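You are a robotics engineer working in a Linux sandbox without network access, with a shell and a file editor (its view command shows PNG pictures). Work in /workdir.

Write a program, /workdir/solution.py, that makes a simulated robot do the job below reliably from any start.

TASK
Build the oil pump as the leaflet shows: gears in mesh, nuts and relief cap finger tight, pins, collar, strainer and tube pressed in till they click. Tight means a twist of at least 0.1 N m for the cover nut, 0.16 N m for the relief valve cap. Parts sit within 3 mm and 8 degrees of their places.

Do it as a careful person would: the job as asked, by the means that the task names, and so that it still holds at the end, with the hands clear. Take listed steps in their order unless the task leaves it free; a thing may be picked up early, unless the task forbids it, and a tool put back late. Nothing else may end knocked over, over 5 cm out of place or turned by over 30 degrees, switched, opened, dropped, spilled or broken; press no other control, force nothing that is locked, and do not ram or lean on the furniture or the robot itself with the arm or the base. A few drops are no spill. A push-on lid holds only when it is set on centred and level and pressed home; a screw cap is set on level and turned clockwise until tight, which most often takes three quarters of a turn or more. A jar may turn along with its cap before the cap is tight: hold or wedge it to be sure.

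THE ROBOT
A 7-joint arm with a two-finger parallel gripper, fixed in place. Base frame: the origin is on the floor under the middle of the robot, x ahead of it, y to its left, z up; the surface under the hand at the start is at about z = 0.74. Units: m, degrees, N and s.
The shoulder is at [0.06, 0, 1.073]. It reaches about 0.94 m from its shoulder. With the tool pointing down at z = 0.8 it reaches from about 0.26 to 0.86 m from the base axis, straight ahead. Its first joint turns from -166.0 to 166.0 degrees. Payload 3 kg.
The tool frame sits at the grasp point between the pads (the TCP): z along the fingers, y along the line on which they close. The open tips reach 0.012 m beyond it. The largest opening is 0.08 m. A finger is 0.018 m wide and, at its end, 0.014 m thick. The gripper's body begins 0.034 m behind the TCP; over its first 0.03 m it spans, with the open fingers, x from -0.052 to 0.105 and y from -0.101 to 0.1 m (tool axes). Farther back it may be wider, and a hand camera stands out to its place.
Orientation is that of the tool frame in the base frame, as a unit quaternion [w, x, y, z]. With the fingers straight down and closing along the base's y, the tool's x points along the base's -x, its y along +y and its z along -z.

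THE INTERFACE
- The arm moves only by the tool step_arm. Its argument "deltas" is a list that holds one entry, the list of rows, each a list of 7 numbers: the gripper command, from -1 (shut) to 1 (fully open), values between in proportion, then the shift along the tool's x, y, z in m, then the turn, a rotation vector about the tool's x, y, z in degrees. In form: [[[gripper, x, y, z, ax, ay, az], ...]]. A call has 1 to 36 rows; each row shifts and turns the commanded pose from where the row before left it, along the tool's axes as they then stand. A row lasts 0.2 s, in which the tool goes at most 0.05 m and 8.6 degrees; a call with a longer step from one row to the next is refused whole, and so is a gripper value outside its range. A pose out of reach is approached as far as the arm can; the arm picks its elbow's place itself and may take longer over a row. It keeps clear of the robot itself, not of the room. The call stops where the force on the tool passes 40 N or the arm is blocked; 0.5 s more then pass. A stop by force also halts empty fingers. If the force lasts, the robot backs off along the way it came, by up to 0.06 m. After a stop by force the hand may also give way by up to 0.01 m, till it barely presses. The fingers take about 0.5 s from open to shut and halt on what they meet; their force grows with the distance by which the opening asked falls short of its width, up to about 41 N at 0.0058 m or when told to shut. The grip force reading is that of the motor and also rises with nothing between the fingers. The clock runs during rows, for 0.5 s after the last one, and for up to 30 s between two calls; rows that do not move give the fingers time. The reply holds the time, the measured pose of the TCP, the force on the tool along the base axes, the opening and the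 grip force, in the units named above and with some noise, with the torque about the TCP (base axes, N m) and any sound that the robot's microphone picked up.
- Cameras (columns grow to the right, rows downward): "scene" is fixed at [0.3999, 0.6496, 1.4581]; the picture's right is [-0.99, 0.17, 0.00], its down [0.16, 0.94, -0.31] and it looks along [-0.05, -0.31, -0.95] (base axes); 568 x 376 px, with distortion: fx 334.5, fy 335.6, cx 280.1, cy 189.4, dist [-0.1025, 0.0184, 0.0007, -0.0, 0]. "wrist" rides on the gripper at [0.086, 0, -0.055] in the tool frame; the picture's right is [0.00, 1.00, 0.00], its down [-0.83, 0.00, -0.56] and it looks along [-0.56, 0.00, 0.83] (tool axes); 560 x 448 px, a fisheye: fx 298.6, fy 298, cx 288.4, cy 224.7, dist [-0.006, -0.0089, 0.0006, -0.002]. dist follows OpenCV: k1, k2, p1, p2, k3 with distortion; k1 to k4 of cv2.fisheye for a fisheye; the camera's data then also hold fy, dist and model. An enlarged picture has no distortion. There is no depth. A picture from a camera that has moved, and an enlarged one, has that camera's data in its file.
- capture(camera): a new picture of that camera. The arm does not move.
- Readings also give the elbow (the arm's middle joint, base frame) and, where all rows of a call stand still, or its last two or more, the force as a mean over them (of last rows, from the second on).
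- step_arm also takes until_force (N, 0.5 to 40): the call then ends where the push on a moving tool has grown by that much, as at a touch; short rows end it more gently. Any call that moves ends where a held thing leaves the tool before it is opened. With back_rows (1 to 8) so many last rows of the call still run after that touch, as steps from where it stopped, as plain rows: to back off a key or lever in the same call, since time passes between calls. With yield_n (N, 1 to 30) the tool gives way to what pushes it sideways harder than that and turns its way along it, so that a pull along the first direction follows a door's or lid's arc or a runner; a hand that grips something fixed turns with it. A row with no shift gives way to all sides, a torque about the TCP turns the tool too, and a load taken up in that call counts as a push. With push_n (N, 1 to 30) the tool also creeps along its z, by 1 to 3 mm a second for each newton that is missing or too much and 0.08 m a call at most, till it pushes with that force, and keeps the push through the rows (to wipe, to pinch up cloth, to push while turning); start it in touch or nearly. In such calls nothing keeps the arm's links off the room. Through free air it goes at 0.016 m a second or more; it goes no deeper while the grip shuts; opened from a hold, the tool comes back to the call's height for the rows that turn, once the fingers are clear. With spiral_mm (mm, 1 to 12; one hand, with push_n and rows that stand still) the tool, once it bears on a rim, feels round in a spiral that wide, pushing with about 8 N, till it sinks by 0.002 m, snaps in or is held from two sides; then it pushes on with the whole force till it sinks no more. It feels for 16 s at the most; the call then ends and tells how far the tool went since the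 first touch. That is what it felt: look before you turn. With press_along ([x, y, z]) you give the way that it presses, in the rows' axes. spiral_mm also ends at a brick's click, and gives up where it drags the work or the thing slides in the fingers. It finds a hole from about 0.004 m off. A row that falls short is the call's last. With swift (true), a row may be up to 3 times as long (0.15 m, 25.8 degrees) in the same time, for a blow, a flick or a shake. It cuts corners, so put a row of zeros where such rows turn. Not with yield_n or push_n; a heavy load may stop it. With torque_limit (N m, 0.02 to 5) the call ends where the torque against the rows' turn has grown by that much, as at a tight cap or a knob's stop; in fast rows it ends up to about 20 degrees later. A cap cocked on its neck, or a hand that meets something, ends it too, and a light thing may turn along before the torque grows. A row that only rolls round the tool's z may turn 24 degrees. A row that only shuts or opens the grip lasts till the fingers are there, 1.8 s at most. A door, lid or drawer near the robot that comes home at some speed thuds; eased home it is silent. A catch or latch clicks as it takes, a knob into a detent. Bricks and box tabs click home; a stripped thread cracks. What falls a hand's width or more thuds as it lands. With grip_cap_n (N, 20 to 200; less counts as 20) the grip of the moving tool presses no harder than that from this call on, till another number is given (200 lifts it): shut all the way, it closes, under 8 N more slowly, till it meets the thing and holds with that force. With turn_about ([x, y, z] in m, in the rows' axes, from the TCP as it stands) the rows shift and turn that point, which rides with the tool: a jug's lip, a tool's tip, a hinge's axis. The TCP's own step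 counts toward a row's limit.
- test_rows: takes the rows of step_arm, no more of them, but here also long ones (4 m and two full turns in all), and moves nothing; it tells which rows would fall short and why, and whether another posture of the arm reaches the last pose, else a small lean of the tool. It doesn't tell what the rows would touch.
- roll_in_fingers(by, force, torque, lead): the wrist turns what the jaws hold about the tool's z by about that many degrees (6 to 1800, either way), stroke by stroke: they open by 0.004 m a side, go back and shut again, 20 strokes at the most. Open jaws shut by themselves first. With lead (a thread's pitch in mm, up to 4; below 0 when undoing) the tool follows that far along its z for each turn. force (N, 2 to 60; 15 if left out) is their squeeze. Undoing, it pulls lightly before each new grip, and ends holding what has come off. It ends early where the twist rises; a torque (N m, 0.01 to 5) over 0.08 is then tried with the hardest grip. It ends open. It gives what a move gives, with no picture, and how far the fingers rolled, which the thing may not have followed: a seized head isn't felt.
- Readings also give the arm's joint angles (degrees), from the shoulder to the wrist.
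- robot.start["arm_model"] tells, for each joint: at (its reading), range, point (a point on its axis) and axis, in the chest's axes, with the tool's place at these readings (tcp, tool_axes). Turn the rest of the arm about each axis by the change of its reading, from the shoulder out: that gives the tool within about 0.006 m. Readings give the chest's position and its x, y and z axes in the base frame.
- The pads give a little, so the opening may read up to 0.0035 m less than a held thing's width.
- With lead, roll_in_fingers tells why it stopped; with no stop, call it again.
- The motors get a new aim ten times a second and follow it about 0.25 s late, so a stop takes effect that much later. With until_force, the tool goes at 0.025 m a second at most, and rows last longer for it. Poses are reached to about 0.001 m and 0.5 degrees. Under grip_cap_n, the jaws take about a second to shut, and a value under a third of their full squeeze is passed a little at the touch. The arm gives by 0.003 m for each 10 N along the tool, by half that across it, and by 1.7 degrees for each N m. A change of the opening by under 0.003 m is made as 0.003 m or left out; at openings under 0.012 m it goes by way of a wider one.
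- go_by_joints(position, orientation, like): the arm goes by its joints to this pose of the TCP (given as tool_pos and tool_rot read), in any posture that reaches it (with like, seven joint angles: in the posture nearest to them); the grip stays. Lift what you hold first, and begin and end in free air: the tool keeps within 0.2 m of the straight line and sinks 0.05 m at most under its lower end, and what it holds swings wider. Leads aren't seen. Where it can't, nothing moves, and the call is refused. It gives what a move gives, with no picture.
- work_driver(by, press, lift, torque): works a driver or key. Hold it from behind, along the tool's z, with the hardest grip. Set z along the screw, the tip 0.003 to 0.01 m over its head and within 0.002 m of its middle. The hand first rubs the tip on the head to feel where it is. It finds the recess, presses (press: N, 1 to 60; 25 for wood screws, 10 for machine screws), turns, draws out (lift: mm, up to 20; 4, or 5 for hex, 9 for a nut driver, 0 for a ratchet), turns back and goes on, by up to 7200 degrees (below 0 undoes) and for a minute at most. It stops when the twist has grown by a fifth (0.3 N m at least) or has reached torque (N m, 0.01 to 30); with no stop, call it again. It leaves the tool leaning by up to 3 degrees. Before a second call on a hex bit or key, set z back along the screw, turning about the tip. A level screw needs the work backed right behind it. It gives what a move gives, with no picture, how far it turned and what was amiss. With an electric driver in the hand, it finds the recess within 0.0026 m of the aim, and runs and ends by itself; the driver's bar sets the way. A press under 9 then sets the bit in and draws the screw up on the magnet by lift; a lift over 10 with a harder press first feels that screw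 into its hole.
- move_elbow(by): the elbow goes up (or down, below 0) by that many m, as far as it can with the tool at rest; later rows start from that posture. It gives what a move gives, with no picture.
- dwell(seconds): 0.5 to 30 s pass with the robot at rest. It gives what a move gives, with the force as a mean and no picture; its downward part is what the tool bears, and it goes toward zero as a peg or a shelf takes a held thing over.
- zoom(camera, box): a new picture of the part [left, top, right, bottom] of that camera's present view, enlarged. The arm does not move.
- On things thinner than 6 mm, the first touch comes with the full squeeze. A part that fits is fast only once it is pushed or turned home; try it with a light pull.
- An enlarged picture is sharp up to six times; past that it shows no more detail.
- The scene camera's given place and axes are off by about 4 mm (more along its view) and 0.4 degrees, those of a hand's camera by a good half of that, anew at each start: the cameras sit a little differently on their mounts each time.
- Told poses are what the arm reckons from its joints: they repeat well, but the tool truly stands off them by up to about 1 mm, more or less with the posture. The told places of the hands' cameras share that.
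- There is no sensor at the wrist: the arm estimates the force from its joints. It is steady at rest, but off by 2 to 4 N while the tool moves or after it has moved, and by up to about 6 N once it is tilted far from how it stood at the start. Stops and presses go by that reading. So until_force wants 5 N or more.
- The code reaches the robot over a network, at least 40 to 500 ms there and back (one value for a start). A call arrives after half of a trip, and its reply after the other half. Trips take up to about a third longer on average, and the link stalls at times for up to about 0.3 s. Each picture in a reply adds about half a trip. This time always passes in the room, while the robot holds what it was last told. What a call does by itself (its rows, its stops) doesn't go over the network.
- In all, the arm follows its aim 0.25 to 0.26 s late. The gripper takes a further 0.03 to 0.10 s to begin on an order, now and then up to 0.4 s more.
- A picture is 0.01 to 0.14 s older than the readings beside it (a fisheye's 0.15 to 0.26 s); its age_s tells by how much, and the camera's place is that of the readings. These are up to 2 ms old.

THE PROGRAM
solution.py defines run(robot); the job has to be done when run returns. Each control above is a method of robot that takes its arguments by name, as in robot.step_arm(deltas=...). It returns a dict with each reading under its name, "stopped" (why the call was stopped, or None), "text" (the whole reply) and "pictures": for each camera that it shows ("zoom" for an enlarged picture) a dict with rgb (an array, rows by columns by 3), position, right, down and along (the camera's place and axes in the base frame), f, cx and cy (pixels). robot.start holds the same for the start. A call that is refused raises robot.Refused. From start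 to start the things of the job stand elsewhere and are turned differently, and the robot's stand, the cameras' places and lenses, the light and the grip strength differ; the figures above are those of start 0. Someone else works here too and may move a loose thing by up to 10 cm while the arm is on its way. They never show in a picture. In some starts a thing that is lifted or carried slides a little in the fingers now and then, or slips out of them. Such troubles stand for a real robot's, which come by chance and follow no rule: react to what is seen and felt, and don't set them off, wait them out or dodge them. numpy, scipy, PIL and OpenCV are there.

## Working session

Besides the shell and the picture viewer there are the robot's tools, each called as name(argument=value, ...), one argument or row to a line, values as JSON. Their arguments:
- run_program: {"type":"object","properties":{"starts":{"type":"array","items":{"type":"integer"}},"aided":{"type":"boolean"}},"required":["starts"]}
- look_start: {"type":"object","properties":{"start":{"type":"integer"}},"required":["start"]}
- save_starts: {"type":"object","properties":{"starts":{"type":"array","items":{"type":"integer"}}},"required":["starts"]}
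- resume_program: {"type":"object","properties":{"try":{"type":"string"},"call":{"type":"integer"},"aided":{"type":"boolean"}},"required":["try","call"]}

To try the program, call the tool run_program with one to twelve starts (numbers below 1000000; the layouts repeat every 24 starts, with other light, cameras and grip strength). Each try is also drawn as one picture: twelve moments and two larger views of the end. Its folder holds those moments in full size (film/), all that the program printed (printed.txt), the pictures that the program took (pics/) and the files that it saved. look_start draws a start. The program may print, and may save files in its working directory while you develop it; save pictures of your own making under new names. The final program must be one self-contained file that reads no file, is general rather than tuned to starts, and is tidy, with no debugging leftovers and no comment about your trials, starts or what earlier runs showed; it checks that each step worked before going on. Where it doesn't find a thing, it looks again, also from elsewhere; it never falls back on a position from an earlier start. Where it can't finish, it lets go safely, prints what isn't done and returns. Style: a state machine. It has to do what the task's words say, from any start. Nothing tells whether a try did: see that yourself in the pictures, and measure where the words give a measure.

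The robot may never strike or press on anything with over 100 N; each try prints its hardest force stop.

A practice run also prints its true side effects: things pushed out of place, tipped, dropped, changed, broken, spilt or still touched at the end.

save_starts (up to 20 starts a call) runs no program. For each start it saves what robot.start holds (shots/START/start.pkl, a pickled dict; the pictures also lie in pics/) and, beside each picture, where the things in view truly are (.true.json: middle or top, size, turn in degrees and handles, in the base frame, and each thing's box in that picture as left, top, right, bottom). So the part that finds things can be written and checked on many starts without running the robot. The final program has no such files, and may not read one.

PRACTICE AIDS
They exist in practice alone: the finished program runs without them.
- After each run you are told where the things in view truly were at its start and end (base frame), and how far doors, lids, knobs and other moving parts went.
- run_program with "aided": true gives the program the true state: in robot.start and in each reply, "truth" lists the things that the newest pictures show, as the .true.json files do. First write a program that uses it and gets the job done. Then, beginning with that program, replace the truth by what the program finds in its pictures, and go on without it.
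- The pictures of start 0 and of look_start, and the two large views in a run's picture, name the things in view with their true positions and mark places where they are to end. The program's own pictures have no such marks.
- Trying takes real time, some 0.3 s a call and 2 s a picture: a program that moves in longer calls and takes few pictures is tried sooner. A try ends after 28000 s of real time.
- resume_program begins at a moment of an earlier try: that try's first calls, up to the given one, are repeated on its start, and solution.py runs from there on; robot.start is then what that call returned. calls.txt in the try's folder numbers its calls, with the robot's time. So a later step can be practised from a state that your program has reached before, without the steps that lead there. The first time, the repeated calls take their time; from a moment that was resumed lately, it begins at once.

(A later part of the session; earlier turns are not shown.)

```bash
cd /workdir; cat dev/src/30_view.py dev/src/35_find.py
```

```text
# ---------------------------------------------------------------- pictures and edge fitting

@dataclass
class Camera:
    """The wrist camera's told mount on the tool and the correction that calibration finds for it."""
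    mount: np.ndarray
    correction: np.ndarray = field(default_factory=lambda: np.eye(4))
    mat: np.ndarray = None      # the mat's hue as this camera sees it


def told_camera_pose(picture):
    axes = np.column_stack([picture['right'], picture['down'], picture['along']])
    return pose(Rotation.from_matrix(axes).as_matrix(), 1000 * np.asarray(picture['position']))


class View:
    """An enlarged (distortion-free) wrist picture."""

    def __init__(self, picture, camera, opening=80.0):
        self.camera, self.opening = camera, opening
        self.told = told_camera_pose(picture)
        self.f, self.centre = picture['f'], np.array([picture['cx'], picture['cy']])
        self.rgb = picture['rgb']
        self.size = np.array(self.rgb.shape[1::-1])
        self.logs = np.log(cv2.GaussianBlur(self.rgb.astype(np.float32), (0, 0), 0.8) + 25)
        self._responses = {}
        self._sort_colours()

    def _sort_colours(self):
        """Labels each pixel by its hue and measures its brightness, both against the mat's."""
        red, green, blue = np.moveaxis(cv2.GaussianBlur(np.log(self.rgb.astype(np.float32) + 6), (0, 0), 1.1), -1, 0)
        hue = np.dstack([red - green, blue - green])
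        if self.camera.mat is None:
            self.camera.mat = np.median(hue[(hue[..., 0] < -0.15) & (hue[..., 1] < 0.08) & (green > 4)], axis=0)
        near = np.linalg.norm(hue - self.camera.mat, axis=-1) < 0.08
        enough = near.mean() > 0.05
        hue -= np.median(hue[near], axis=0) if enough else self.camera.mat
        self.shade = green - np.median(green[near] if enough else green)
        distances = [np.sum((hue - np.float32(h)) ** 2, axis=-1) for h in HUES.values()]
        self.colours = np.argmin(distances, axis=0).astype(np.uint8)

    def responses(self, slack):
        """For eight directions, how clear an edge (0 to 255) runs that way within slack pixels of each pixel."""
        if 0 not in self._responses:
            across, down = (cv2.Sobel(self.logs, cv2.CV_32F, *order, scale=0.25) for order in ((1, 0), (0, 1)))
            steps = np.stack([edge_contrast(down * cos - across * sin) for cos, sin in circle_points(np.arange(8) * 22.5)])
            strength = np.maximum(steps - 1.5 * np.roll(steps, 4, axis=0), 0)
            self._responses[0] = (255 * strength / (strength + 0.1)).astype(np.uint8)
        if slack not in self._responses:
            near = np.ones((2 * slack + 1,) * 2, np.uint8)
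            self._responses[slack] = np.stack([cv2.blur(cv2.dilate(r, near), (3, 3)) for r in self._responses[0]])
        return self._responses[slack]

    def shows(self, colour):
        if colour == 'white':
            return self.shows('grey') & (self.shade > 0.1)
        core = self.shows('grey') & (self.shade < -0.35) if colour == 'black' else self.colours == list(HUES).index(colour)
        if colour in ('black', 'copper'):  # blur gives their borders to other hues
            core = cv2.morphologyEx(core.astype(np.uint8), cv2.MORPH_OPEN, np.ones((3, 3), np.uint8))
            return grown(core, 1 if colour == 'black' else 2) > 0
        return core

    @property
    def pose(self):
        return self.told @ self.camera.correction

    @property
    def tool(self):
        return self.told @ inverse(self.camera.mount)

    @property
    def eye(self):
        return self.pose[:3, 3]

    def project(self, points):
        local = apply(inverse(self.pose), points)
        return self.centre + self.f * local[..., :2] / np.maximum(local[..., 2:], 1.0)

    def on_plane(self, pixels, height):
        rays = np.c_[(np.atleast_2d(pixels) - self.centre) / self.f, np.ones(len(np.atleast_2d(pixels)))]
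        rays = rays @ self.pose[:3, :3].T
        return self.eye + rays * ((height - self.eye[2]) / np.minimum(rays[:, 2], -1e-3))[:, None]

    def scale(self, point):
        """Pixels for each mm at the point."""
        return self.f / max((point - self.eye) @ self.pose[:3, 2], 1.0)

    def margin(self, point):
        """How far inside the picture the point lies, in mm."""
        pixel = self.project(point)
        return np.minimum(pixel, self.size - pixel).min() / self.scale(point)

    def sees(self, point, margin=0.0):
        return (point - self.eye) @ self.pose[:3, 2] > 20 and self.margin(point) > margin

    def inside(self, pixels, margin=3):
        return np.all((pixels >= margin) & (pixels < self.size - margin), axis=-1)

    def sample(self, image, pixels):
        pixels = pixels.astype(np.float32)
        return cv2.remap(image, pixels[..., 0], pixels[..., 1], cv2.INTER_LINEAR, borderMode=cv2.BORDER_REPLICATE)


@dataclass
class Edges:
    """Edge points of a shape in one view, each with the picture's edge found next to it."""
    view: View
    index: np.ndarray
    points: np.ndarray
    normals: np.ndarray
    found: np.ndarray
    weight: np.ndarray
    outline: np.ndarray
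    offset: np.ndarray


def find_edges(shape, T, view, reach, occluders=(), most=700):
    """Looks, within reach (mm) across each visible edge of the shape at pose T, for an edge in the picture."""
    eye = view.eye
    index, outline = shape.visible_edges(apply(inverse(T), eye))
    points = apply(T, shape.points[index])
    pixels = view.project(points)
    along = view.project(points + 0.1 * shape.tangents[index] @ T[:3, :3].T) - pixels
    scale = view.f / np.maximum((points - eye) @ view.pose[:3, 2], 1.0)
    keep = np.flatnonzero(view.inside(pixels) & (np.linalg.norm(along, axis=1) > 0.03 * scale))
    if len(keep) > most:
        keep = keep[np.linspace(0, len(keep) - 1, most).astype(int)]
    for other, U in occluders:
        back = inverse(U)
        keep = keep[~other.hides(apply(back, points[keep] + unit(eye - points[keep])), apply(back, eye))]
    if len(keep) < 8:
        return None
    index, outline, pixels, scale, along = index[keep], outline[keep], pixels[keep], scale[keep], unit(along[keep])
    normals = along[:, ::-1] * [1, -1]

    span = max(reach * np.median(scale), 2.0)
    steps = np.arange(-np.ceil(span) - 2, np.ceil(span) + 3)
    line = pixels[:, None] + steps[None, :, None] * normals[:, None]
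    ahead, behind = (view.sample(view.logs, line + side * along[:, None]) for side in (1.5, -1.5))
    profile = (ahead + behind) / 2
    across = edge_contrast(profile[:, 2:] - profile[:, :-2])
    strength = np.maximum(across - 0.7 * edge_contrast(ahead - behind)[:, 1:-1], 0)
    left, middle, right = across[:, :-2], across[:, 1:-1], across[:, 2:]
    clarity = strength[:, 1:-1] / (strength[:, 1:-1] + 0.08)
    merit = clarity * ((middle >= left) & (middle > right)) * np.exp(-0.5 * (steps[2:-2] / (0.7 * span)) ** 2)
    best = (np.arange(len(merit)), merit.argmax(1))
    bend = np.minimum(left[best] - 2 * middle[best] + right[best], -1e-6)
    offset = steps[2:-2][best[1]] + np.clip(0.5 * (left[best] - right[best]) / bend, -0.5, 0.5)
    weight = np.where(merit[best] > 0, np.clip((clarity[best] - 0.15) / 0.5, 0, 1), 0)
    return Edges(view, index, shape.points[index], normals, pixels + offset[:, None] * normals, weight, outline,
                 offset / scale)


def edge_contrast(difference):
    """The size of a step in log colour; a change of hue counts more than one of brightness."""
    brightness = difference.mean(-1)
    return np.sqrt(brightness ** 2 + 3 * np.sum((difference - brightness[..., None]) ** 2, axis=-1))


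def edge_equations(edges, T, pivot):
    """Residuals in mm and their derivatives by the thing's motion about the pivot and by the camera's own."""
    view = edges.view
    C = view.pose
    world = apply(T, edges.points)
    local = apply(inverse(C), world)
    flat = local[:, :2] / local[:, 2:]
    residual = np.sum((view.centre + view.f * flat - edges.found) * edges.normals, axis=1) * local[:, 2] / view.f
    slope = np.c_[edges.normals, -np.sum(flat * edges.normals, axis=1)]
    slope_world = slope @ C[:3, :3].T
    by_thing = np.c_[slope_world, np.radians(np.cross(world - pivot, slope_world))]
    by_camera = -np.c_[slope, np.radians(np.cross(local, slope))]
    return residual, by_thing, by_camera


def motion(step):
    return pose(cv2.Rodrigues(np.radians(step[3:6]))[0], step[:3])


def robust_weights(edges, residual, reach):
    return edges.weight * np.where(edges.outline, 1.0, 0.6) / (1 + (residual / (0.3 * reach)) ** 2) ** 2


FREE = (30, 30, 30, 60, 60, 60)
RESTING = (30, 30, 0.001, 0.001, 0.001, 60)


def fit(shape, T, views, reaches=(3, 2, 1.2, 0.7, 0.5), freedom=FREE, axes=np.eye(3), occluders=lambda view: ()):
    """Moves the shape from pose T onto the pictures' edges.

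    freedom tells how far it may go along and about the given axes (mm, degrees).
    """
    basis = np.kron(np.eye(2), axes)
    stiffness = basis @ np.diag(1 / np.array(freedom, float) ** 2) @ basis.T
    moved = np.zeros(6)
    for reach in reaches:
        sets = [e for e in (find_edges(shape, T, view, reach, occluders(view)) for view in views) if e]
        for _ in range(3):
            pivot = apply(T, shape.centre)
            H, g = stiffness.copy(), stiffness @ moved
            for edges in sets:
                residual, J, _ = edge_equations(edges, T, pivot)
                w = robust_weights(edges, residual, reach) / (0.3 + 0.3 * reach) ** 2
                H += J.T @ (w[:, None] * J)
                g += J.T @ (w * residual)
            step = -np.linalg.solve(H + np.diag([0.5, 0.5, 0.5, 0.02, 0.02, 0.02]), g)
            moved += step
            T = about(pivot, motion(step)) @ T
    return T


def edge_support(shape, T, views, occluders=lambda view: ()):
    """The share of the shape's visible edges that the pictures bear out, 0 to 1."""
    shares = []
    for view in views:
        tolerance = max(0.45, 1.1 * np.linalg.norm(apply(T, shape.centre) - view.eye) / view.f)
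        edges = find_edges(shape, T, view, 1.5 * tolerance, occluders(view))
        if edges:
            hit = edges.weight * np.exp(-0.5 * (edges.offset / tolerance) ** 4)
            shares.append(np.average(hit, weights=np.where(edges.outline, 1.0, 0.4)))
    return float(np.mean(shares)) if shares else 0.0



def search(shape, poses, views, slack=0.7, occluders=lambda view: ()):
    """Scores many poses, all near the first one, by the edges that the pictures show within slack (mm) of theirs."""
    poses, scores = np.asarray(poses), 0
    for view in views:
        edges = find_edges(shape, poses[0], view, 1, occluders(view), most=250)
        if edges is None:
            continue
        moved = inverse(view.pose) @ poses
        local = edges.points @ moved[:, :3, :3].transpose(0, 2, 1) + moved[:, None, :3, 3]
        tangents = shape.tangents[edges.index] @ moved[:, :3, :3].transpose(0, 2, 1)
        flat = local[..., :2] / local[..., 2:]
        along = tangents[..., :2] - flat * tangents[..., 2:]
        bins = np.round(np.arctan2(along[..., 1], along[..., 0]) * 8 / np.pi).astype(int) % 8
        pixels = np.clip(np.round(view.centre + view.f * flat).astype(int), 0, view.size - 1)
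        responses = view.responses(int(slack * view.scale(apply(poses[0], shape.centre))))
        scores = scores + responses[bins, pixels[..., 1], pixels[..., 0]] @ np.where(edges.outline, 1.0, 0.5) / 255
    return scores + np.zeros(len(poses))


def nearby(T, pivot, ranges, steps, axes=np.eye(3)):
    """Pose T, then a grid of poses around it: ranges and steps along and about the three axes (mm, degrees)."""
    ticks = [np.arange(-(r // s), r // s + 1) * s for r, s in zip(ranges, steps)]
    grid = np.stack(np.meshgrid(*ticks, indexing='ij'), -1).reshape(-1, 6)
    grid = grid[np.argsort(np.sum((grid / steps) ** 2, axis=1))]
    turns = Rotation.from_rotvec(grid[:, 3:] @ axes.T, degrees=True).as_matrix()
    poses = np.tile(np.eye(4), (len(grid), 1, 1))
    poses[:, :3, :3] = turns @ T[:3, :3]
    poses[:, :3, 3] = pivot + turns @ (T[:3, 3] - pivot) + grid[:, :3] @ axes.T
    return poses


def relocate(shape, T, views, reach=6.0, spin=3.0, occluders=lambda view: ()):
    """The pose of a thing that rests level within reach (mm) and spin (degrees) of pose T."""
    step = max(1.0, reach / 7)
    poses = nearby(T, apply(T, shape.centre), (reach, reach, 0, 0, 0, spin), (step, step, 1, 1, 1, 60 * step / shape.radius))
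    T = poses[search(shape, poses, views, step / 2, occluders).argmax()]
    return fit(shape, T, views, (1.5 * step, 1, 0.7, 0.5), RESTING, occluders=occluders)


def calibrate(camera, T, body_views, pad_view):
    """Corrects the camera from views of the body, at about pose T, and of the open pads; gives the body's pose."""
    body, pads = SHAPES['body'], SHAPES['pads']
    tried = nearby(pad_view.tool, pad_view.tool[:3, 3], (6, 6, 6, 0, 0, 0), [0.75] * 6, pad_view.tool[:3, :3])
    seen = tried[search(pads, tried, [pad_view], 0.4).argmax()]
    seen = fit(pads, seen, [pad_view], (1, 0.6, 0.4), (5, 5, 5, 0.01, 0.01, 0.01))
    camera.correction = shift(*(pad_view.tool[:3, 3] - seen[:3, 3]) @ pad_view.pose[:3, :3]) @ camera.correction
    T = relocate(body, T, body_views, 8, 4)

    # The unknowns: the body's motion, the camera's, and a small offset of each view's own.
    sightings = [(body, view) for view in body_views] + [(pads, pad_view)]
    prior = 1 / np.r_[30, 30, 5, 0.1, 0.1, 30, [2.5] * 3, [0.3] * 3, [0.2] * 3 * len(sightings)] ** 2
    offsets = [relocate(body, T, [view], 4, 0)[:3, 3] - T[:3, 3] for view in body_views]
    moved = np.concatenate([np.zeros(12), *offsets, np.zeros(3)])
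    for reach in (2, 1.5, 1, 0.7, 0.5, 0.5):
        H, g, pivot = np.diag(prior), prior * moved, apply(T, body.centre)
        for k, (shape, view) in enumerate(sightings):
            own = slice(12 + 3 * k, 15 + 3 * k)
            U = shift(*moved[own]) @ (T if shape is body else view.tool)
            edges = find_edges(shape, U, view, reach, most=1200)
            if edges:
                residual, by_thing, by_camera = edge_equations(edges, U, pivot)
                J = np.zeros((len(residual), len(prior)))
                J[:, :6], J[:, 6:12], J[:, own] = by_thing * (shape is body), by_camera, by_thing[:, :3]
                w = robust_weights(edges, residual, reach) / 0.7 ** 2
                H += J.T @ (w[:, None] * J)
                g += J.T @ (w * residual)
        step = -np.linalg.solve(H, g)
        moved += step
        T = about(pivot, motion(step[:6])) @ T
        camera.correction = camera.correction @ motion(step[6:12])
    return T


# ---------------------------------------------------------------- finding things in pictures

@dataclass(eq=False)
class Thing:
    name: str
    pose: np.ndarray
    quality: float = 1.0

    @property
    def shape(self):
        return SHAPES[self.name]

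    @property
    def centre(self):
        return apply(self.pose, self.shape.centre)
< truncated lines 313-395 >
...)
                           for a, b in ((own, mask), (other, mask), (own, rim)))
    return hits / (0.85 * (hits + misses) + 0.15 * mask.sum() + spill + 1e-3)


def template(thing, view):
    width = np.clip(0.25 * thing.shape.radius, 3, 12) * view.scale(thing.centre)
    origin, size = window(thing, view, width + 2)
    mask = silhouette(thing, view, origin, size)
    return origin, size, mask, grown(mask, width) - grown(mask, 1)


def slide(thing, view, votes, reach):
    """The thing moved level to where its outline fits the votes best, within reach (pixels); and how well."""
    origin, size, mask, rim = template(thing, view)
    reach = np.ceil(np.broadcast_to(reach, 2)).astype(int)
    scores = agreement(cut(votes, origin - reach, size + 2 * reach), mask, rim)
    _, best, _, place = cv2.minMaxLoc(scores)
    centre = view.on_plane(view.project(thing.centre) + place - reach, thing.centre[2])[0]
    return Thing(thing.name, shift(*(centre - thing.centre)) @ thing.pose, best)


def attitudes(name):
    """The ways in which a thing of that kind may lie about."""
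    kind = KINDS[name]
    for tilt in kind.tilts:
        period = kind.period if tilt % 180 == 0 else 180 if tilt == 90 and kind.reversible else 360
        for yaw in np.arange(0, period or 1, 12 if period < 90 else 15):
            yield turn(Z, yaw) @ turn(Y if name != 'leaflet' else X, tilt)


def proposals(name, evidence, ground, rivals=()):
    """Rough poses for such a thing, one for each tilt at each patch of its colour that no two rival views show better."""
    view, shape, kind = evidence.view, SHAPES[name], KINDS[name]
    votes = evidence.votes(kind.colour)
    patches = cv2.morphologyEx((votes > 0).astype(np.uint8), cv2.MORPH_OPEN, np.ones((3, 3), np.uint8))
    _, _, boxes, _ = cv2.connectedComponentsWithStats(patches)
    thin, medium, long = np.sort(shape.high - shape.low)
    least = medium * (thin if name in PARTS else long / 2)
    found = []
    for left, top, width, height, area in boxes[1:]:
        middle = (left + width / 2, top + height / 2)
        spot = view.on_plane(middle, ground.table + 15)[0]
        better = sum(rival.margin(spot) > view.margin(spot) for rival in rivals)
        if area < 0.3 * least * view.scale(spot) ** 2 or better > 1:
            continue
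        best = {}
        for attitude in attitudes(name):
            thing = Thing(name, attitude)
            for _ in range(2):
                place = view.on_plane(middle, max(thing.centre[2], ground.table))[0]
                thing = ground.lower(Thing(name, shift(*(place - thing.centre)) @ thing.pose))
            spare = np.abs(np.array([width, height]) - window(thing, view, 0)[1])
            thing = slide(thing, view, votes, spare / 2 + 3)
            tilt = round(angle_between(attitude[:3, 2], Z))
            if tilt not in best or thing.quality > best[tilt].quality:
                best[tilt] = thing
        for thing in best.values():
            if thing.quality > 0.4:
                found += [slide(rest, view, votes, 4) for rest in resting_poses(thing, ground)]
    return found


def resting_poses(thing, ground):
    """How the thing may rest at about this place: one way on even ground, several at an edge."""
    if thing.name not in PARTS or np.ptp(ground.height(apply(thing.pose, 1.2 * thing.shape.hull - 0.2 * thing.shape.centre))) == 0:
        return [ground.lower(thing)]
    rests = [ground.lower(thing)]
    for offset in [np.zeros(3)] + [3 * level(angle) for angle in range(0, 360, 90)]:
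        rest = ground.settle(Thing(thing.name, shift(*offset) @ thing.pose))
        if not any(angle_between(rest.axis, other.axis) < 6 and abs(rest.centre[2] - other.centre[2]) < 3 for other in rests):
            rests.append(rest)
    return rests


def judge(thing, evidences):
    """Sets the thing's quality, 0 to 1, from how its outline, edges and brightness bear out in the views."""
    kind, fills, shades, weights = KINDS[thing.name], [], [], []
    for evidence in evidences:
        origin, size, mask, rim = template(thing, evidence.view)
        votes = cut(evidence.votes(kind.colour), origin, size)
        seen = np.abs(votes[mask > 0]).sum() / max(mask.sum(), 1)
        if seen > 0.25:
            fills.append(agreement(votes, mask, rim).item())
            shades.append(np.median(cut(evidence.view.shade, origin, size)[mask * cut(evidence.open, origin, size) > 0]))
            weights.append(seen ** 2)
    if not fills:
        return Thing(thing.name, thing.pose, 0.0)
    hiders = {evidence.view: evidence.hiders() for evidence in evidences}
    support = edge_support(thing.shape, thing.pose, list(hiders), hiders.get)
    shade = np.average(shades, weights=weights)
    off_shade = max(kind.shade[0] - shade, shade - kind.shade[1], 0)
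    return Thing(thing.name, thing.pose, np.average(fills, weights=weights) * np.sqrt(support) * np.exp(-2 * off_shade))


def right_way_round(thing, views, occluders):
    """Of the poses in which the part looks nearly the same, the one that its telling detail bears out best."""
    if thing.name not in TWINS:
        return thing
    detail, twins = TWINS[thing.name]
    poses = [thing.pose @ twin for twin in twins]
    return Thing(thing.name, max(poses, key=lambda T: edge_support(detail, T, views, occluders)), thing.quality)


def refine(thing, evidences, ground):
    """Fits a roughly placed part to the edges in the views that show it best."""
    evidences = [e for e in evidences if e.view.sees(thing.centre, -thing.shape.radius / 3)]
    evidences = sorted(evidences, key=lambda e: -e.view.scale(thing.centre) * max(e.view.margin(thing.centre), 1) ** 0.3)
    hiders = {evidence.view: evidence.hiders() for evidence in evidences[:4]}
    views, shape, T, period = list(hiders), thing.shape, thing.pose, KINDS[thing.name].period
    step = 60 / shape.radius
    stages = [((2, 2, 0, 0, 0, 9 if thing.axis[2] < 0.95 or period == 360 else 0), np.eye(3))]
    if 0 < period < 360:
        stages.insert(0, ((1, 1, 0, 0, 0, period / 2), T[:3, :3]))
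    for ranges, axes in stages:
        poses = nearby(T, apply(T, shape.centre), ranges, (1, 1, 1, 1, 1, step), axes)
        T = poses[search(shape, poses, views, 0.5, hiders.get).argmax()]
    reaches = (2.5, 1.5, 1, 0.7, 0.5)
    T = fit(shape, T, views, reaches, (30, 30, 30 if len(views) > 1 else 0.1, 30, 30, 60), occluders=hiders.get)
    free = right_way_round(Thing(thing.name, T), views, hiders.get)
    rest = ground.settle(free)
    afloat = np.linalg.norm(rest.centre - free.centre)
    rest = judge(Thing(thing.name, fit(shape, rest.pose, views, reaches[1:], RESTING, occluders=hiders.get)), evidences[:4])
    free = judge(free, evidences[:4])
    free.quality *= np.interp(afloat, (3, 9), (0.93, 0.8))
    return max(rest, free, key=lambda t: t.quality)


def climb(thing, evidences):
    """Shifts and turns a large thing on the table while the match of its outline improves."""
    def match(T):
        total = 0
        for evidence in evidences:
            votes = evidence.votes(KINDS[thing.name].colour)
            total += votes[silhouette(Thing(thing.name, T), evidence.view) > 0].sum()
        return total

    T, best = thing.pose, match(thing.pose)
    for size in thing.shape.radius * np.array([0.2, 0.1, 0.05, 0.02, 0.01]):
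        angle = np.degrees(size / thing.shape.radius)
        for _ in range(12):
            moves = [shift(*size * level(a)) for a in range(0, 360, 45)]
            moves += [about(T[:3, 3], turn(Z, a)) for a in (angle, -angle)]
            scores = [match(move @ T) for move in moves]
            if max(scores) <= best:
                break
            T, best = moves[int(np.argmax(scores))] @ T, max(scores)
    return Thing(thing.name, T, best)


def find_large(name, views, known, ground):
    """Finds the body, a board or the leaflet in wide views."""
    evidences = [Evidence(view, known, ground) for view in views]
    rough = sorted((t for e in evidences for t in proposals(name, e, ground)), key=lambda t: -t.quality)[:3]
    starts = [Thing(name, t.pose @ turn(Z, spin)) for t in rough for spin in ([0, 180] if name == 'body' else [0])]
    if name == 'leaflet':
        starts = [ground.lower(Thing(name, shift(*t.centre) @ turn(Z, heading(t.centre) - 90) @ turn(X, 60)
                                      @ shift(*-t.shape.centre))) for t in rough]
    if not starts:
        return None
    found = (judge(climb(thing, evidences), evidences) for thing in starts)
    return max(found, key=lambda thing: thing.quality)


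def alike(a, b, distance=4.0):
    same_axis = angle_between(a.axis, b.axis) < 15 or KINDS[a.name].reversible and angle_between(a.axis, -b.axis) < 15
    same_turn = KINDS[a.name].period < 360 or angle_between(a.pose[:3, 0], b.pose[:3, 0]) < 20
    return np.linalg.norm(a.centre - b.centre) < distance and same_axis and same_turn


def overlap(a, b):
    small, large = sorted((a, b), key=lambda thing: thing.shape.radius)
    if np.linalg.norm(a.centre - b.centre) > a.shape.radius + b.shape.radius:
        return False
    inner = small.shape.centre + 0.7 * (small.shape.skin - small.shape.centre)
    return (large.shape.contains(apply(inverse(large.pose) @ small.pose, inner)).mean() > 0.1
            or np.linalg.norm(a.centre - b.centre) < 0.6 * small.shape.radius)


def detect(wanted, views, known, ground, ruled_out=()):
    """Finds the wanted parts (a name for each piece) in the views, beside the known things: large ones first."""
    found = []
    for large in (True, False):
        names = [name for name in wanted if (SHAPES[name].radius > 26) == large]
        evidences = [Evidence(view, known + found, ground) for view in views]
        candidates = [thing for name in sorted(set(names)) for thing in
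                      candidates_for(name, 3 + 3 * names.count(name), evidences, ground) if thing.quality > 0.5]
        found += assign(names, [thing for thing in candidates
                                if sum(other.name == thing.name and alike(thing, other) for other in ruled_out) < 2])
    return found


def candidates_for(name, most, evidences, ground):
    views = [evidence.view for evidence in evidences]
    distinct = []
    for thing in sorted((t for e in evidences for t in proposals(name, e, ground, views)), key=lambda t: -t.quality):
        if not any(alike(thing, other, 2.0) for other in distinct):
            distinct.append(thing)
    judged = sorted((judge_roughly(thing, evidences) for thing in distinct[:3 * most]), key=lambda t: -t.quality)
    return [refine(thing, evidences, ground) for thing in judged[:most]]


def assign(names, candidates):
    """Gives each name at most one candidate and each place at most one name, for the best total quality."""
    places = []
    for thing in sorted(candidates, key=lambda t: -t.quality):
        place = next((place for place in places if overlap(thing, next(iter(place.values())))), None)
        if place is None:
            places.append({thing.name: thing})
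        else:
            place.setdefault(thing.name, thing)
    gains = np.array([[place[name].quality if name in place else 0 for place in places] for name in names])
    rows, columns = linear_sum_assignment(gains.reshape(len(names), len(places)), maximize=True)
    return [places[column][names[row]] for row, column in zip(rows, columns) if gains[row, column] > 0]


def judge_roughly(thing, evidences):
    """The thing with its outline's mean agreement in all views that show it as its quality."""
    scores = [slide(thing, e.view, e.votes(KINDS[thing.name].colour), 3).quality
              for e in evidences if e.view.sees(thing.centre, thing.shape.radius / 2)]
    return Thing(thing.name, thing.pose, np.mean([thing.quality] + scores))


class Ground:
    """The bench's top: its height, the outline of its mat and the boards that things may lie on."""

    def __init__(self, table, views):
        self.table = table
        points = []
        for view in views:
            mat = (view.shows('mat') & (view.shade > -0.8)).astype(np.uint8)
            _, labels, stats, _ = cv2.connectedComponentsWithStats(cv2.erode(mat, np.ones((3, 3), np.uint8)))
            large = 1 + np.flatnonzero(stats[1:, 4] > 0.2 * stats[1:, 4].max(initial=0))
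            points.append(view.on_plane(np.argwhere(np.isin(labels, large))[:, ::-1], table))
        self.outline = cv2.boxPoints(cv2.minAreaRect(np.vstack(points)[:, :2].astype(np.float32))).astype(float)
        self.lay([])

    def margin(self, points):
        """How far inside the mat's outline each point lies."""
        sides = unit(np.roll(self.outline, -1, axis=0) - self.outline)
        inward = sides[:, ::-1] * [-1, 1]
        inward *= np.sign((self.outline.mean(0) - self.outline[0]) @ inward[0])
        return (np.asarray(points)[..., :2] @ inward.T - np.sum(self.outline * inward, axis=1)).min(-1)

    def lay(self, things):
        """Draws the height map anew, with these level things on the table."""
        self.boards = [thing for thing in things if thing.name in BOARDS]
        self.corner = self.outline.min(0) - 50
        self.relief = np.zeros(np.ceil(np.ptp(self.outline, axis=0) + 100).astype(int)[::-1], np.uint8)
        tops = [apply(t.pose, solid.vertices()[-1]) for t in things for solid in t.shape.solids if not solid.hole]
        for top in sorted(tops, key=lambda top: top[0, 2]):
            ring = np.round(8 * (top[:, :2] - self.corner)).astype(np.int32)
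            cv2.fillConvexPoly(self.relief, ring, int(round(top[0, 2] - self.table)), shift=3)

    def height(self, points):
        cells = np.clip(np.round(points[..., :2] - self.corner).astype(int), 0, np.array(self.relief.shape[::-1]) - 1)
        return self.table + self.relief[cells[..., 1], cells[..., 0]]

    def lower(self, thing):
        """The thing raised or lowered until it just touches the ground."""
        points = apply(thing.pose, thing.shape.hull)
        floor = self.height(points) if thing.name in PARTS else self.table
        return Thing(thing.name, shift(z=np.max(floor - points[:, 2])) @ thing.pose, thing.quality)

    def settle(self, thing):
        """The thing lowered and tipped as far as its weight would tip it."""
        def weight_point(t):
            return apply(t.pose, t.shape.weight_point)

        thing = self.lower(thing)
        side = unit(np.cross(Z, thing.axis))
        axes = [side, -side] if abs(thing.axis[2]) < 0.7 else [level(a) for a in range(0, 360, 30)]
        for angle in (4, 1):
            for _ in range(12):
                tipped = [self.lower(Thing(thing.name, about(weight_point(thing), turn(axis, angle)) @ thing.pose,
                                           thing.quality)) for axis in axes]
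                lowest = min(tipped, key=lambda t: weight_point(t)[2])
                if weight_point(lowest)[2] > weight_point(thing)[2] - 0.005 * angle:
                    break
                thing = lowest
        return thing
```

```bash
cd /workdir; sed -n 15,105p dev/src/35_find.py; cat dev/src/40_arm.py dev/src/45_space.py
```

```text
    @property
    def centre(self):
        return apply(self.pose, self.shape.centre)

    @property
    def axis(self):
        return self.pose[:3, 2]


def hand_things(tool, opening):
    fingers = [Thing('finger', tool @ turn(Z, side) @ shift(y=opening / 2)) for side in (0, 180)]
    return fingers + [Thing('palm', tool)]


def silhouette(thing, view, origin=(0, 0), size=None):
    """The thing's outline, filled, in the picture or in a window of it."""
    mask = np.zeros((view.size if size is None else size)[::-1], np.uint8)
    pixels = np.clip(view.project(apply(thing.pose, thing.shape.piece_points)) - origin, -4000, 4000)
    for piece in np.split(np.round(8 * pixels).astype(np.int32), thing.shape.piece_ends):
        cv2.fillConvexPoly(mask, cv2.convexHull(piece), 1, shift=3)
    return mask


def grown(mask, pixels):
    side = 2 * max(int(round(pixels)), 1) + 1
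    return cv2.dilate(mask, cv2.getStructuringElement(cv2.MORPH_ELLIPSE, (side, side)))


def window(thing, view, margin):
    """Origin and size of the picture's part that holds the thing, with a margin in pixels."""
    pixels = np.clip(view.project(apply(thing.pose, thing.shape.piece_points)), -600, 1200)
    low = np.floor(pixels.min(0) - margin).astype(int)
    return low, np.ceil(pixels.max(0) + margin).astype(int) - low + 1


def cut(image, origin, size):
    """A window of the image; zero where it sticks out."""
    part = np.zeros(size[::-1], np.float32)
    (x0, y0), (x1, y1) = np.maximum(origin, 0), np.minimum(origin + size, image.shape[::-1])
    if x1 > x0 and y1 > y0:
        part[y0 - origin[1]:y1 - origin[1], x0 - origin[0]:x1 - origin[0]] = image[y0:y1, x0:x1]
    return part


class Evidence:
    """Which pixels of a view speak for a thing of some colour (1), against it (-1) or tell nothing (0)."""

    def __init__(self, view, known, ground):
        self.view, self.tallies = view, {}
        self.occluders = [t for t in known if t.name not in BOARDS and view.sees(t.centre, -t.shape.radius)]
        self.occluders += hand_things(view.tool, view.opening)
        self.open = np.ones(view.size[::-1], np.int8)
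        labels = [Thing('label', board.pose @ shift(y=board.shape.low[1])) for board in ground.boards]
        for thing in self.occluders + [label for label in labels if view.sees(label.centre, -40)]:
            fringe = 14 * view.scale(thing.centre) if thing.name == 'leaflet' else 2
            self.open[grown(silhouette(thing, view), min(fringe, 30)) > 0] = 0
        rows, columns = np.mgrid[0:view.size[1]:4, 0:view.size[0]:4]
        spots = view.on_plane(np.c_[columns.ravel(), rows.ravel()] + 1.5, ground.table)
        on_bench = ground.margin(spots) > 3
        for thing in known:
            if thing.name == 'leaflet':
                along, behind, _ = apply(inverse(thing.pose), spots).T
                on_bench &= (np.abs(along) > 230) | (behind < 0)
        self.bench = cv2.resize(on_bench.reshape(rows.shape).astype(np.float32), tuple(view.size.tolist())) > 0.5

    def votes(self, colour):
        if colour not in self.tallies:
            region = self.open if colour == 'white' else self.open * self.bench
            against = region * ~self.view.shows(AKIN[colour]) if colour in AKIN else region
            self.tallies[colour] = np.where(self.view.shows(colour), region, -against)
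        return self.tallies[colour]

    def denies(self, thing):
        """Whether the view shows plainly that the thing is not there."""
        if not self.view.sees(thing.centre, thing.shape.radius):
            return False
        return self.votes(KINDS[thing.name].colour)[silhouette(thing, self.view) > 0].mean() < -0.6

    def hiders(self):
        return [(thing.shape, thing.pose) for thing in self.occluders]


def agreement(votes, mask, rim):
    """How well a filled outline, with the rim around it, matches the votes at each place: 1 at best."""
    own, other = np.maximum(votes, 0), np.maximum(-votes, 0)
    hits, misses, spill = (cv2.matchTemplate(a, b.astype(np.float32), cv2.TM_CCORR)
                           for a, b in ((own, mask), (other, mask), (own, rim)))
    return hits / (0.85 * (hits + misses) + 0.15 * mask.sum() + spill + 1e-3)


def template(thing, view):

# ---------------------------------------------------------------- the arm

class Kinematics:
    """Forward and inverse kinematics from the arm model that the robot tells at the start."""

    def __init__(self, start):
        model = start['arm_model']
        chest = pose(np.array(start['chest axes']).T, 1000 * np.array(start['chest position']))
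        self.zero, self.limits = np.array(model['at']), np.array(model['range'])
        self.points = apply(chest, 1000 * np.array(model['point']))
        self.axes = unit(np.array(model['axis']) @ chest[:3, :3].T)
        self.tool = chest @ pose(Rotation.from_matrix(np.array(model['tool_axes']).T).as_matrix(),
                                 1000 * np.array(model['tcp']))
        self.shoulder = self.points[1]
        self.cross = np.array([np.cross(np.eye(3), axis) for axis in self.axes])
        self.square = self.cross @ self.cross

    def forward(self, q):
        angle = np.radians(q - self.zero)[:, None, None]
        turns = np.eye(3) + np.sin(angle) * self.cross + (1 - np.cos(angle)) * self.square
        R, t = np.eye(3), np.zeros(3)
        points, axes = np.empty((7, 3)), np.empty((7, 3))
        for i in range(7):
            points[i], axes[i] = R @ self.points[i] + t, R @ self.axes[i]
            R = R @ turns[i]
            t = points[i] - R @ self.points[i]
        return pose(R, t) @ self.tool, points, axes

    def within_reach(self, T):
        """A quick test, from the wrist's distance to the shoulder."""
        to_shoulder = self.shoulder - (T[:3, 3] - 210.4 * T[:3, 2])
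        along = to_shoulder @ T[:3, 2]
        return np.hypot(np.linalg.norm(to_shoulder - along * T[:3, 2]) - 88, along) < 717

    def solve(self, T, seed, comfort=0.3):
        """Joint angles for the pose, found from the seed, or None."""
        q = np.array(seed, float)
        low, high = self.limits[:, 0] + 5, self.limits[:, 1] - 5
        low[3] = 30
        for k in range(40):
            now, points, axes = self.forward(q)
            error = np.r_[(T[:3, 3] - now[:3, 3]) / 300, cv2.Rodrigues(T[:3, :3] @ now[:3, :3].T)[0].ravel()]
            if np.abs(error).max() < 1e-3 and (k > 8 or not comfort):
                return q
            J = np.vstack([np.cross(axes, now[:3, 3] - points).T / 300, axes.T])
            right = J.T @ np.linalg.inv(J @ J.T + 1e-3 * np.eye(6))
            step = np.degrees(right @ error)
            if comfort and k < 10:
                wish = np.clip(q, low + 25, high - 25) - q
                wish[2] -= 0.5 * q[2]
                step += comfort * (wish - right @ (J @ wish))
            q = np.clip(q + step * min(1, 25 / max(np.abs(step).max(), 1e-9)), low, high)
        return None

    def postures(self, T):
        """Elbow-up joint angles that reach the pose."""
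        if not self.within_reach(T):
            return []
        azimuth = heading(T[:3, 3] - 200 * T[:3, 2] - self.shoulder)
        wrists = [(0, 50)] if T[2, 2] < -0.8 else [(0, 50), (100, 70), (-100, 70)]
        found = []
        for twist, bend in wrists:
            seed = np.array([azimuth, 20, 0, 110, twist, bend, 0.0])
            start = self.forward(seed)[0]
            x = inverse(start)[:3, :3] @ (swing(T[:3, 2], start[:3, 2]) @ T)[:3, 0]
            seed[6] = wrap(heading(x) + 45) - 45
            q = self.solve(T, np.clip(seed, *self.limits.T))
            if q is not None and all(np.abs(q - other).max() > 15 for other in found):
                found.append(q)
        return found

    def strain(self, q):
        """Grows as joints near their ends or the arm its full stretch."""
        room = np.minimum(q - self.limits[:, 0], self.limits[:, 1] - q)
        return np.sum(np.maximum(0, 1 - room / 25) ** 2) + max(0, 1 - (q[3] - 30) / 30) ** 2 + (q[2] / 120) ** 2


class Arm:
    """The robot's controls in mm and base-frame poses; keeps track of the commanded pose."""

    def __init__(self, robot):
        self.robot = robot
        self.kinematics = Kinematics(robot.start)
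        self.offset, self.sightings, self.clicks = np.zeros(3), [], 0
        self._read(robot.start)
        self.aim, self.asked = self.tool, 80.0
        wrist = robot.start['pictures']['wrist']
        self.lens = {key: wrist[key] for key in ('f', 'fy', 'cx', 'cy', 'dist')}
        self.frame = np.array(wrist['rgb'].shape[1::-1])
        self.camera = Camera(inverse(pose(self.kinematics.tool[:3, :3], self.tool[:3, 3])) @ told_camera_pose(wrist))

    def _read(self, reply):
        w, x, y, z = reply['tool_rot']
        self.tool = pose(Rotation.from_quat([x, y, z, w]).as_matrix(), 1000 * np.array(reply['tool_pos']) + self.offset)
        self.joints = np.array(reply['joint angles'], float)
        self.force = np.array(reply.get('mean force', reply['ft_force']), float)
        self.opening = 1000 * reply['opening']
        self.clicks += any(sound in str(reply.get('heard')) for sound in ('snap', 'click'))
        return reply

    def _rows(self, poses):
        rows, last = [], self.aim
        for T in poses:
            step = inverse(last) @ T
            rows.append([self.asked / 40 - 1, *(step[:3, 3] / 1000), *rotation_vector(step)])
            last = T
        return [[[float(value) for value in row] for row in rows]]

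    def follow(self, poses, **options):
        """Runs one row for each pose; tells whether all of them ran."""
        for first in range(0, len(poses), 36):
            part = poses[first:first + 36]
            reply = self._read(self.robot.step_arm(deltas=self._rows(part), **options))
            self.aim = self.tool if reply['stopped'] else part[-1]
            if reply['stopped']:
                return False
        return True

    def line(self, target, stride=30.0, start=None):
        """Poses along the straight way to the target, stride mm apart at the most."""
        start = self.aim if start is None else start
        way, spin = target[:3, 3] - start[:3, 3], rotation_vector(target @ inverse(start))
        count = int(max(1, np.ceil(np.linalg.norm(way) / stride), np.ceil(np.linalg.norm(spin) / 8)))
        return [pose(cv2.Rodrigues(np.radians(spin * s))[0] @ start[:3, :3], start[:3, 3] + way * s)
                for s in np.arange(1, count + 1) / count]

    def move(self, target, stride=30.0, rest=0, **options):
        if not rest and np.allclose(target, self.aim, atol=1e-6):
            return True
        return self.follow(self.line(target, stride) + [target] * rest, **options)

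    def jump(self, target, joints, splits=2):
        """Goes by the joints; a move that is refused is made in halves, and at last along a straight line."""
        x, y, z, w = Rotation.from_matrix(target[:3, :3]).as_quat()
        position = (target[:3, 3] - self.offset) / 1000
        try:
            reply = self._read(self.robot.go_by_joints(position=position.tolist(), like=np.array(joints).tolist(),
                                                       orientation=np.array([w, x, y, z]).tolist()))
        except self.robot.Refused:
            if not splits:
                return self.move(target)
            middle = (self.joints + joints) / 2
            return (self.jump(self.kinematics.forward(middle)[0], middle, splits - 1)
                    and self.jump(target, joints, splits - 1))
        self.aim = self.tool if reply['stopped'] else target
        return not reply['stopped']

    def feel_for_hole(self, force):
        """Feels round on a rim till the held part sinks, and pushes it on with the force."""
        down = self.aim[:3, :3].T @ -Z
        if self.follow([self.aim] * 8, push_n=force, spiral_mm=3, press_along=down.tolist()):
            self.jump(self.tool, self.joints)

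    def roll(self, degrees, squeeze, thread):
        """Turns what is between the fingers clockwise; gives how far they rolled and whether the twist stopped them."""
        reply = self._read(self.robot.roll_in_fingers(by=float(degrees), force=squeeze, torque=thread.torque,
                                                      lead=thread.pitch))
        self.aim, self.asked = self.tool, self.opening
        return reply.get('fingers rolled', 0), 'twist' in (reply['stopped'] or '')

    def set_opening(self, width, **options):
        self.asked = float(np.clip(width, 0, 80))
        return self.follow([self.aim], **options)

    def rest(self, seconds=0.5):
        self._read(self.robot.dwell(seconds=seconds))

    def picture(self, point, size):
        """An enlarged wrist picture that shows size mm around the point."""
        local = apply(inverse(self.tool @ self.camera.mount @ self.camera.correction), point)
        lens = self.lens
        matrix = np.array([[lens['f'], 0, lens['cx']], [0, lens['fy'], lens['cy']], [0, 0, 1]], float)
        middle = cv2.fisheye.distortPoints(np.array([[local[:2] / local[2]]]), matrix, np.array(lens['dist'], float))
        half = np.clip(lens['f'] * np.arctan(size / 2 / np.linalg.norm(local)), self.frame[0] / 12, self.frame[1] / 2)
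        middle = np.clip(middle.ravel(), half, self.frame - half)
        reply = self.robot.zoom(camera='wrist', box=[float(v) for v in (*(middle - half), *(middle + half))])
        view = View(reply['pictures']['zoom'], self.camera, self.opening)
        self._align(view)
        return view

    def _align(self, view):
        """Takes up the small offset between the told places of the tool and of its camera; the camera's count."""
        R = self.tool[:3, :3]
        gap = view.told[:3, 3] - self.tool[:3, 3] + self.offset
        self.sightings.append(np.c_[R, np.eye(3), gap])
        rows = np.vstack([*self.sightings, np.c_[np.zeros((3, 3)), 0.7 * np.eye(3), np.zeros(3)]])
        self.camera.mount[:3, 3] = np.linalg.lstsq(rows[:, :6], rows[:, 6], rcond=None)[0][:3]
        change = shift(*gap - R @ self.camera.mount[:3, 3] - self.offset)
        self.offset, self.tool, self.aim = self.offset + change[:3, 3], change @ self.tool, change @ self.aim


def tool_down(yaw, tilt=0.0):
    """Fingers down with the camera's side towards yaw; a positive tilt lowers that side."""
    x = level(yaw)
    return pose(np.column_stack([x, np.cross(-Z, x), -Z])) @ turn(Y, -tilt)


# ---------------------------------------------------------------- free space

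def box_points(x0, x1, y0, y1, z0, z1, spacing):
    """Points on the faces of a box."""
    ticks = [np.linspace(a, b, int(np.ceil((b - a) / spacing)) + 1) for a, b in ((x0, x1), (y0, y1), (z0, z1))]
    grid = np.stack(np.meshgrid(*ticks), -1).reshape(-1, 3)
    return grid[np.any((grid == grid.min(0)) | (grid == grid.max(0)), axis=1)]


def tube_points(radius, z0, z1, spacing):
    ring = radius * circle_points(np.arange(0, 360, np.degrees(spacing / radius)))
    return np.vstack([np.c_[ring, np.full(len(ring), z)] for z in np.arange(z0, z1 + 1, spacing)])


PAD_MIDDLE = 2.8  # along the tool's z
FINGER = np.vstack([box_points(-9, 9, 0, 14.5, -6.2, 12, 3), box_points(-10, 10, 9, 22, -14, -6, 3.4),
                    box_points(-11, 11, 11, 28, -36, -14, 4.4)])
HAND = np.vstack([box_points(-23, 23, -101, 101, -60, -35, 9), box_points(-32, 32, -101, 101, -104, -60, 11),
                  box_points(-53, -26, -16, 16, -90, -48, 9), box_points(32, 88, -15, 15, -85, -60, 10),
                  apply(shift(86, 0, -55) @ turn(Y, -34), box_points(-12, 12, -15, 15, -24, 1, 9)),
                  tube_points(46, -160, -100, 12), tube_points(58, -260, -164, 16)])
BALL = unit(np.array([d for d in itertools.product((-1, 0, 1), (-1, 0, 1), (-1, 0)) if any(d)], float))
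TIGHT, WIDE, LOOSE = 2, 8, 25  # sideways gaps to keep: for fingers, for the hand, and on the way


def finger_points(opening):
    one = FINGER + [0, opening / 2, 0]
    return np.vstack([one, one * [1, -1, 1]])


class Space:
    """Height maps of the bench with all that is on it, widened by each gap; things not yet found may be unknown mm high."""

    def __init__(self, ground, kinematics, unknown=0):
        self.ground, self.kinematics = ground, kinematics
        self.corner = ground.outline.min(0) - 200
        self.bare = np.full(np.ceil(np.ptp(ground.outline, axis=0) + 400).astype(int)[::-1], 150, np.uint8)
        middle = ground.outline.mean(0)
        known = ground.outline + 70 * unit(ground.outline - middle)
        front = np.argsort(np.linalg.norm(known, axis=1))[:2]
        across = unit(known[front].mean(0) - middle)
        known = cv2.convexHull(np.vstack([known, known[front] + 900 * across]).astype(np.float32))
        cv2.fillConvexPoly(self.bare, np.round(known - self.corner).astype(np.int32), unknown)
        self.patches, self.things, self.maps = {}, None, {}

    def _patch(self, thing):
        """Corner and heights of the part of each map that the thing covers."""
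        points = apply(thing.pose, thing.shape.fine_skin) - [*self.corner, self.ground.table]
        cells = np.round(points[:, :2]).astype(int)
        low = cells.min(0) - LOOSE - 4
        heights = np.zeros((cells.max(0) - low + LOOSE + 5)[::-1], np.uint8)
        np.maximum.at(heights, tuple((cells - low).T[::-1]), np.clip(np.ceil(points[:, 2]), 0, 255).astype(np.uint8))
        heights = cv2.morphologyEx(heights, cv2.MORPH_CLOSE, np.ones((5, 5), np.uint8))
        return low, {gap: grown(heights, gap) for gap in (TIGHT, WIDE, LOOSE)}

    def fill(self, things):
        """Draws the maps with these things in them."""
        if things == self.things:
            return
        self.things = list(things)
        self.maps = {gap: self.bare.copy() for gap in (TIGHT, WIDE, LOOSE)}
        for thing in things:
            key = (thing.name, thing.pose.round(1).tobytes())
            if key not in self.patches:
                self.patches[key] = self._patch(thing)
            low, patches = self.patches[key]
            for gap, patch in patches.items():
                x0, y0 = np.maximum(low, 0)
                part = self.maps[gap][y0:max(low[1] + patch.shape[0], 0), x0:max(low[0] + patch.shape[1], 0)]
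                np.maximum(part, patch[y0 - low[1]:, x0 - low[0]:][:part.shape[0], :part.shape[1]], out=part)

    def top(self, points, gap):
        cells = np.clip((points[..., :2] - self.corner + 0.5).astype(int), 0, np.array(self.bare.shape[::-1]) - 1)
        return self.ground.table + self.maps[gap][cells[..., 1], cells[..., 0]]

    def depth(self, points, gap):
        """How far the points would have to rise to be clear; below 0 if they are."""
        return float(np.max(self.top(points, gap) - points[:, 2]))

    def rise(self, tool, *openings):
        """How far the hand would have to rise from that pose to work there with these openings."""
        fingers = apply(tool, np.vstack([finger_points(opening) for opening in openings]))
        return max(self.depth(fingers, TIGHT) + 1, self.depth(apply(tool, HAND), WIDE) + 3)

    def link_depth(self, joints):
        _, points, axes = self.kinematics.forward(joints)
        elbow, wrist = points[3], points[4]
        centres = [elbow + s * (wrist - elbow) for s in (0, 0.25, 0.5, 0.75, 1)]
        centres += [centre + side * axes[5] for centre in centres[3:] for side in (-65, 65)]
        return self.depth((np.array(centres)[:, None] + 58 * BALL).reshape(-1, 3), LOOSE) + 8

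    def travel_rise(self, tool, opening, load):
        """How far the hand, with the load's points (tool frame), would have to rise to be free to travel."""
        points = np.vstack([finger_points(opening)[::7], HAND[::3], load])
        return self.depth(apply(tool, points), LOOSE) + 25
```

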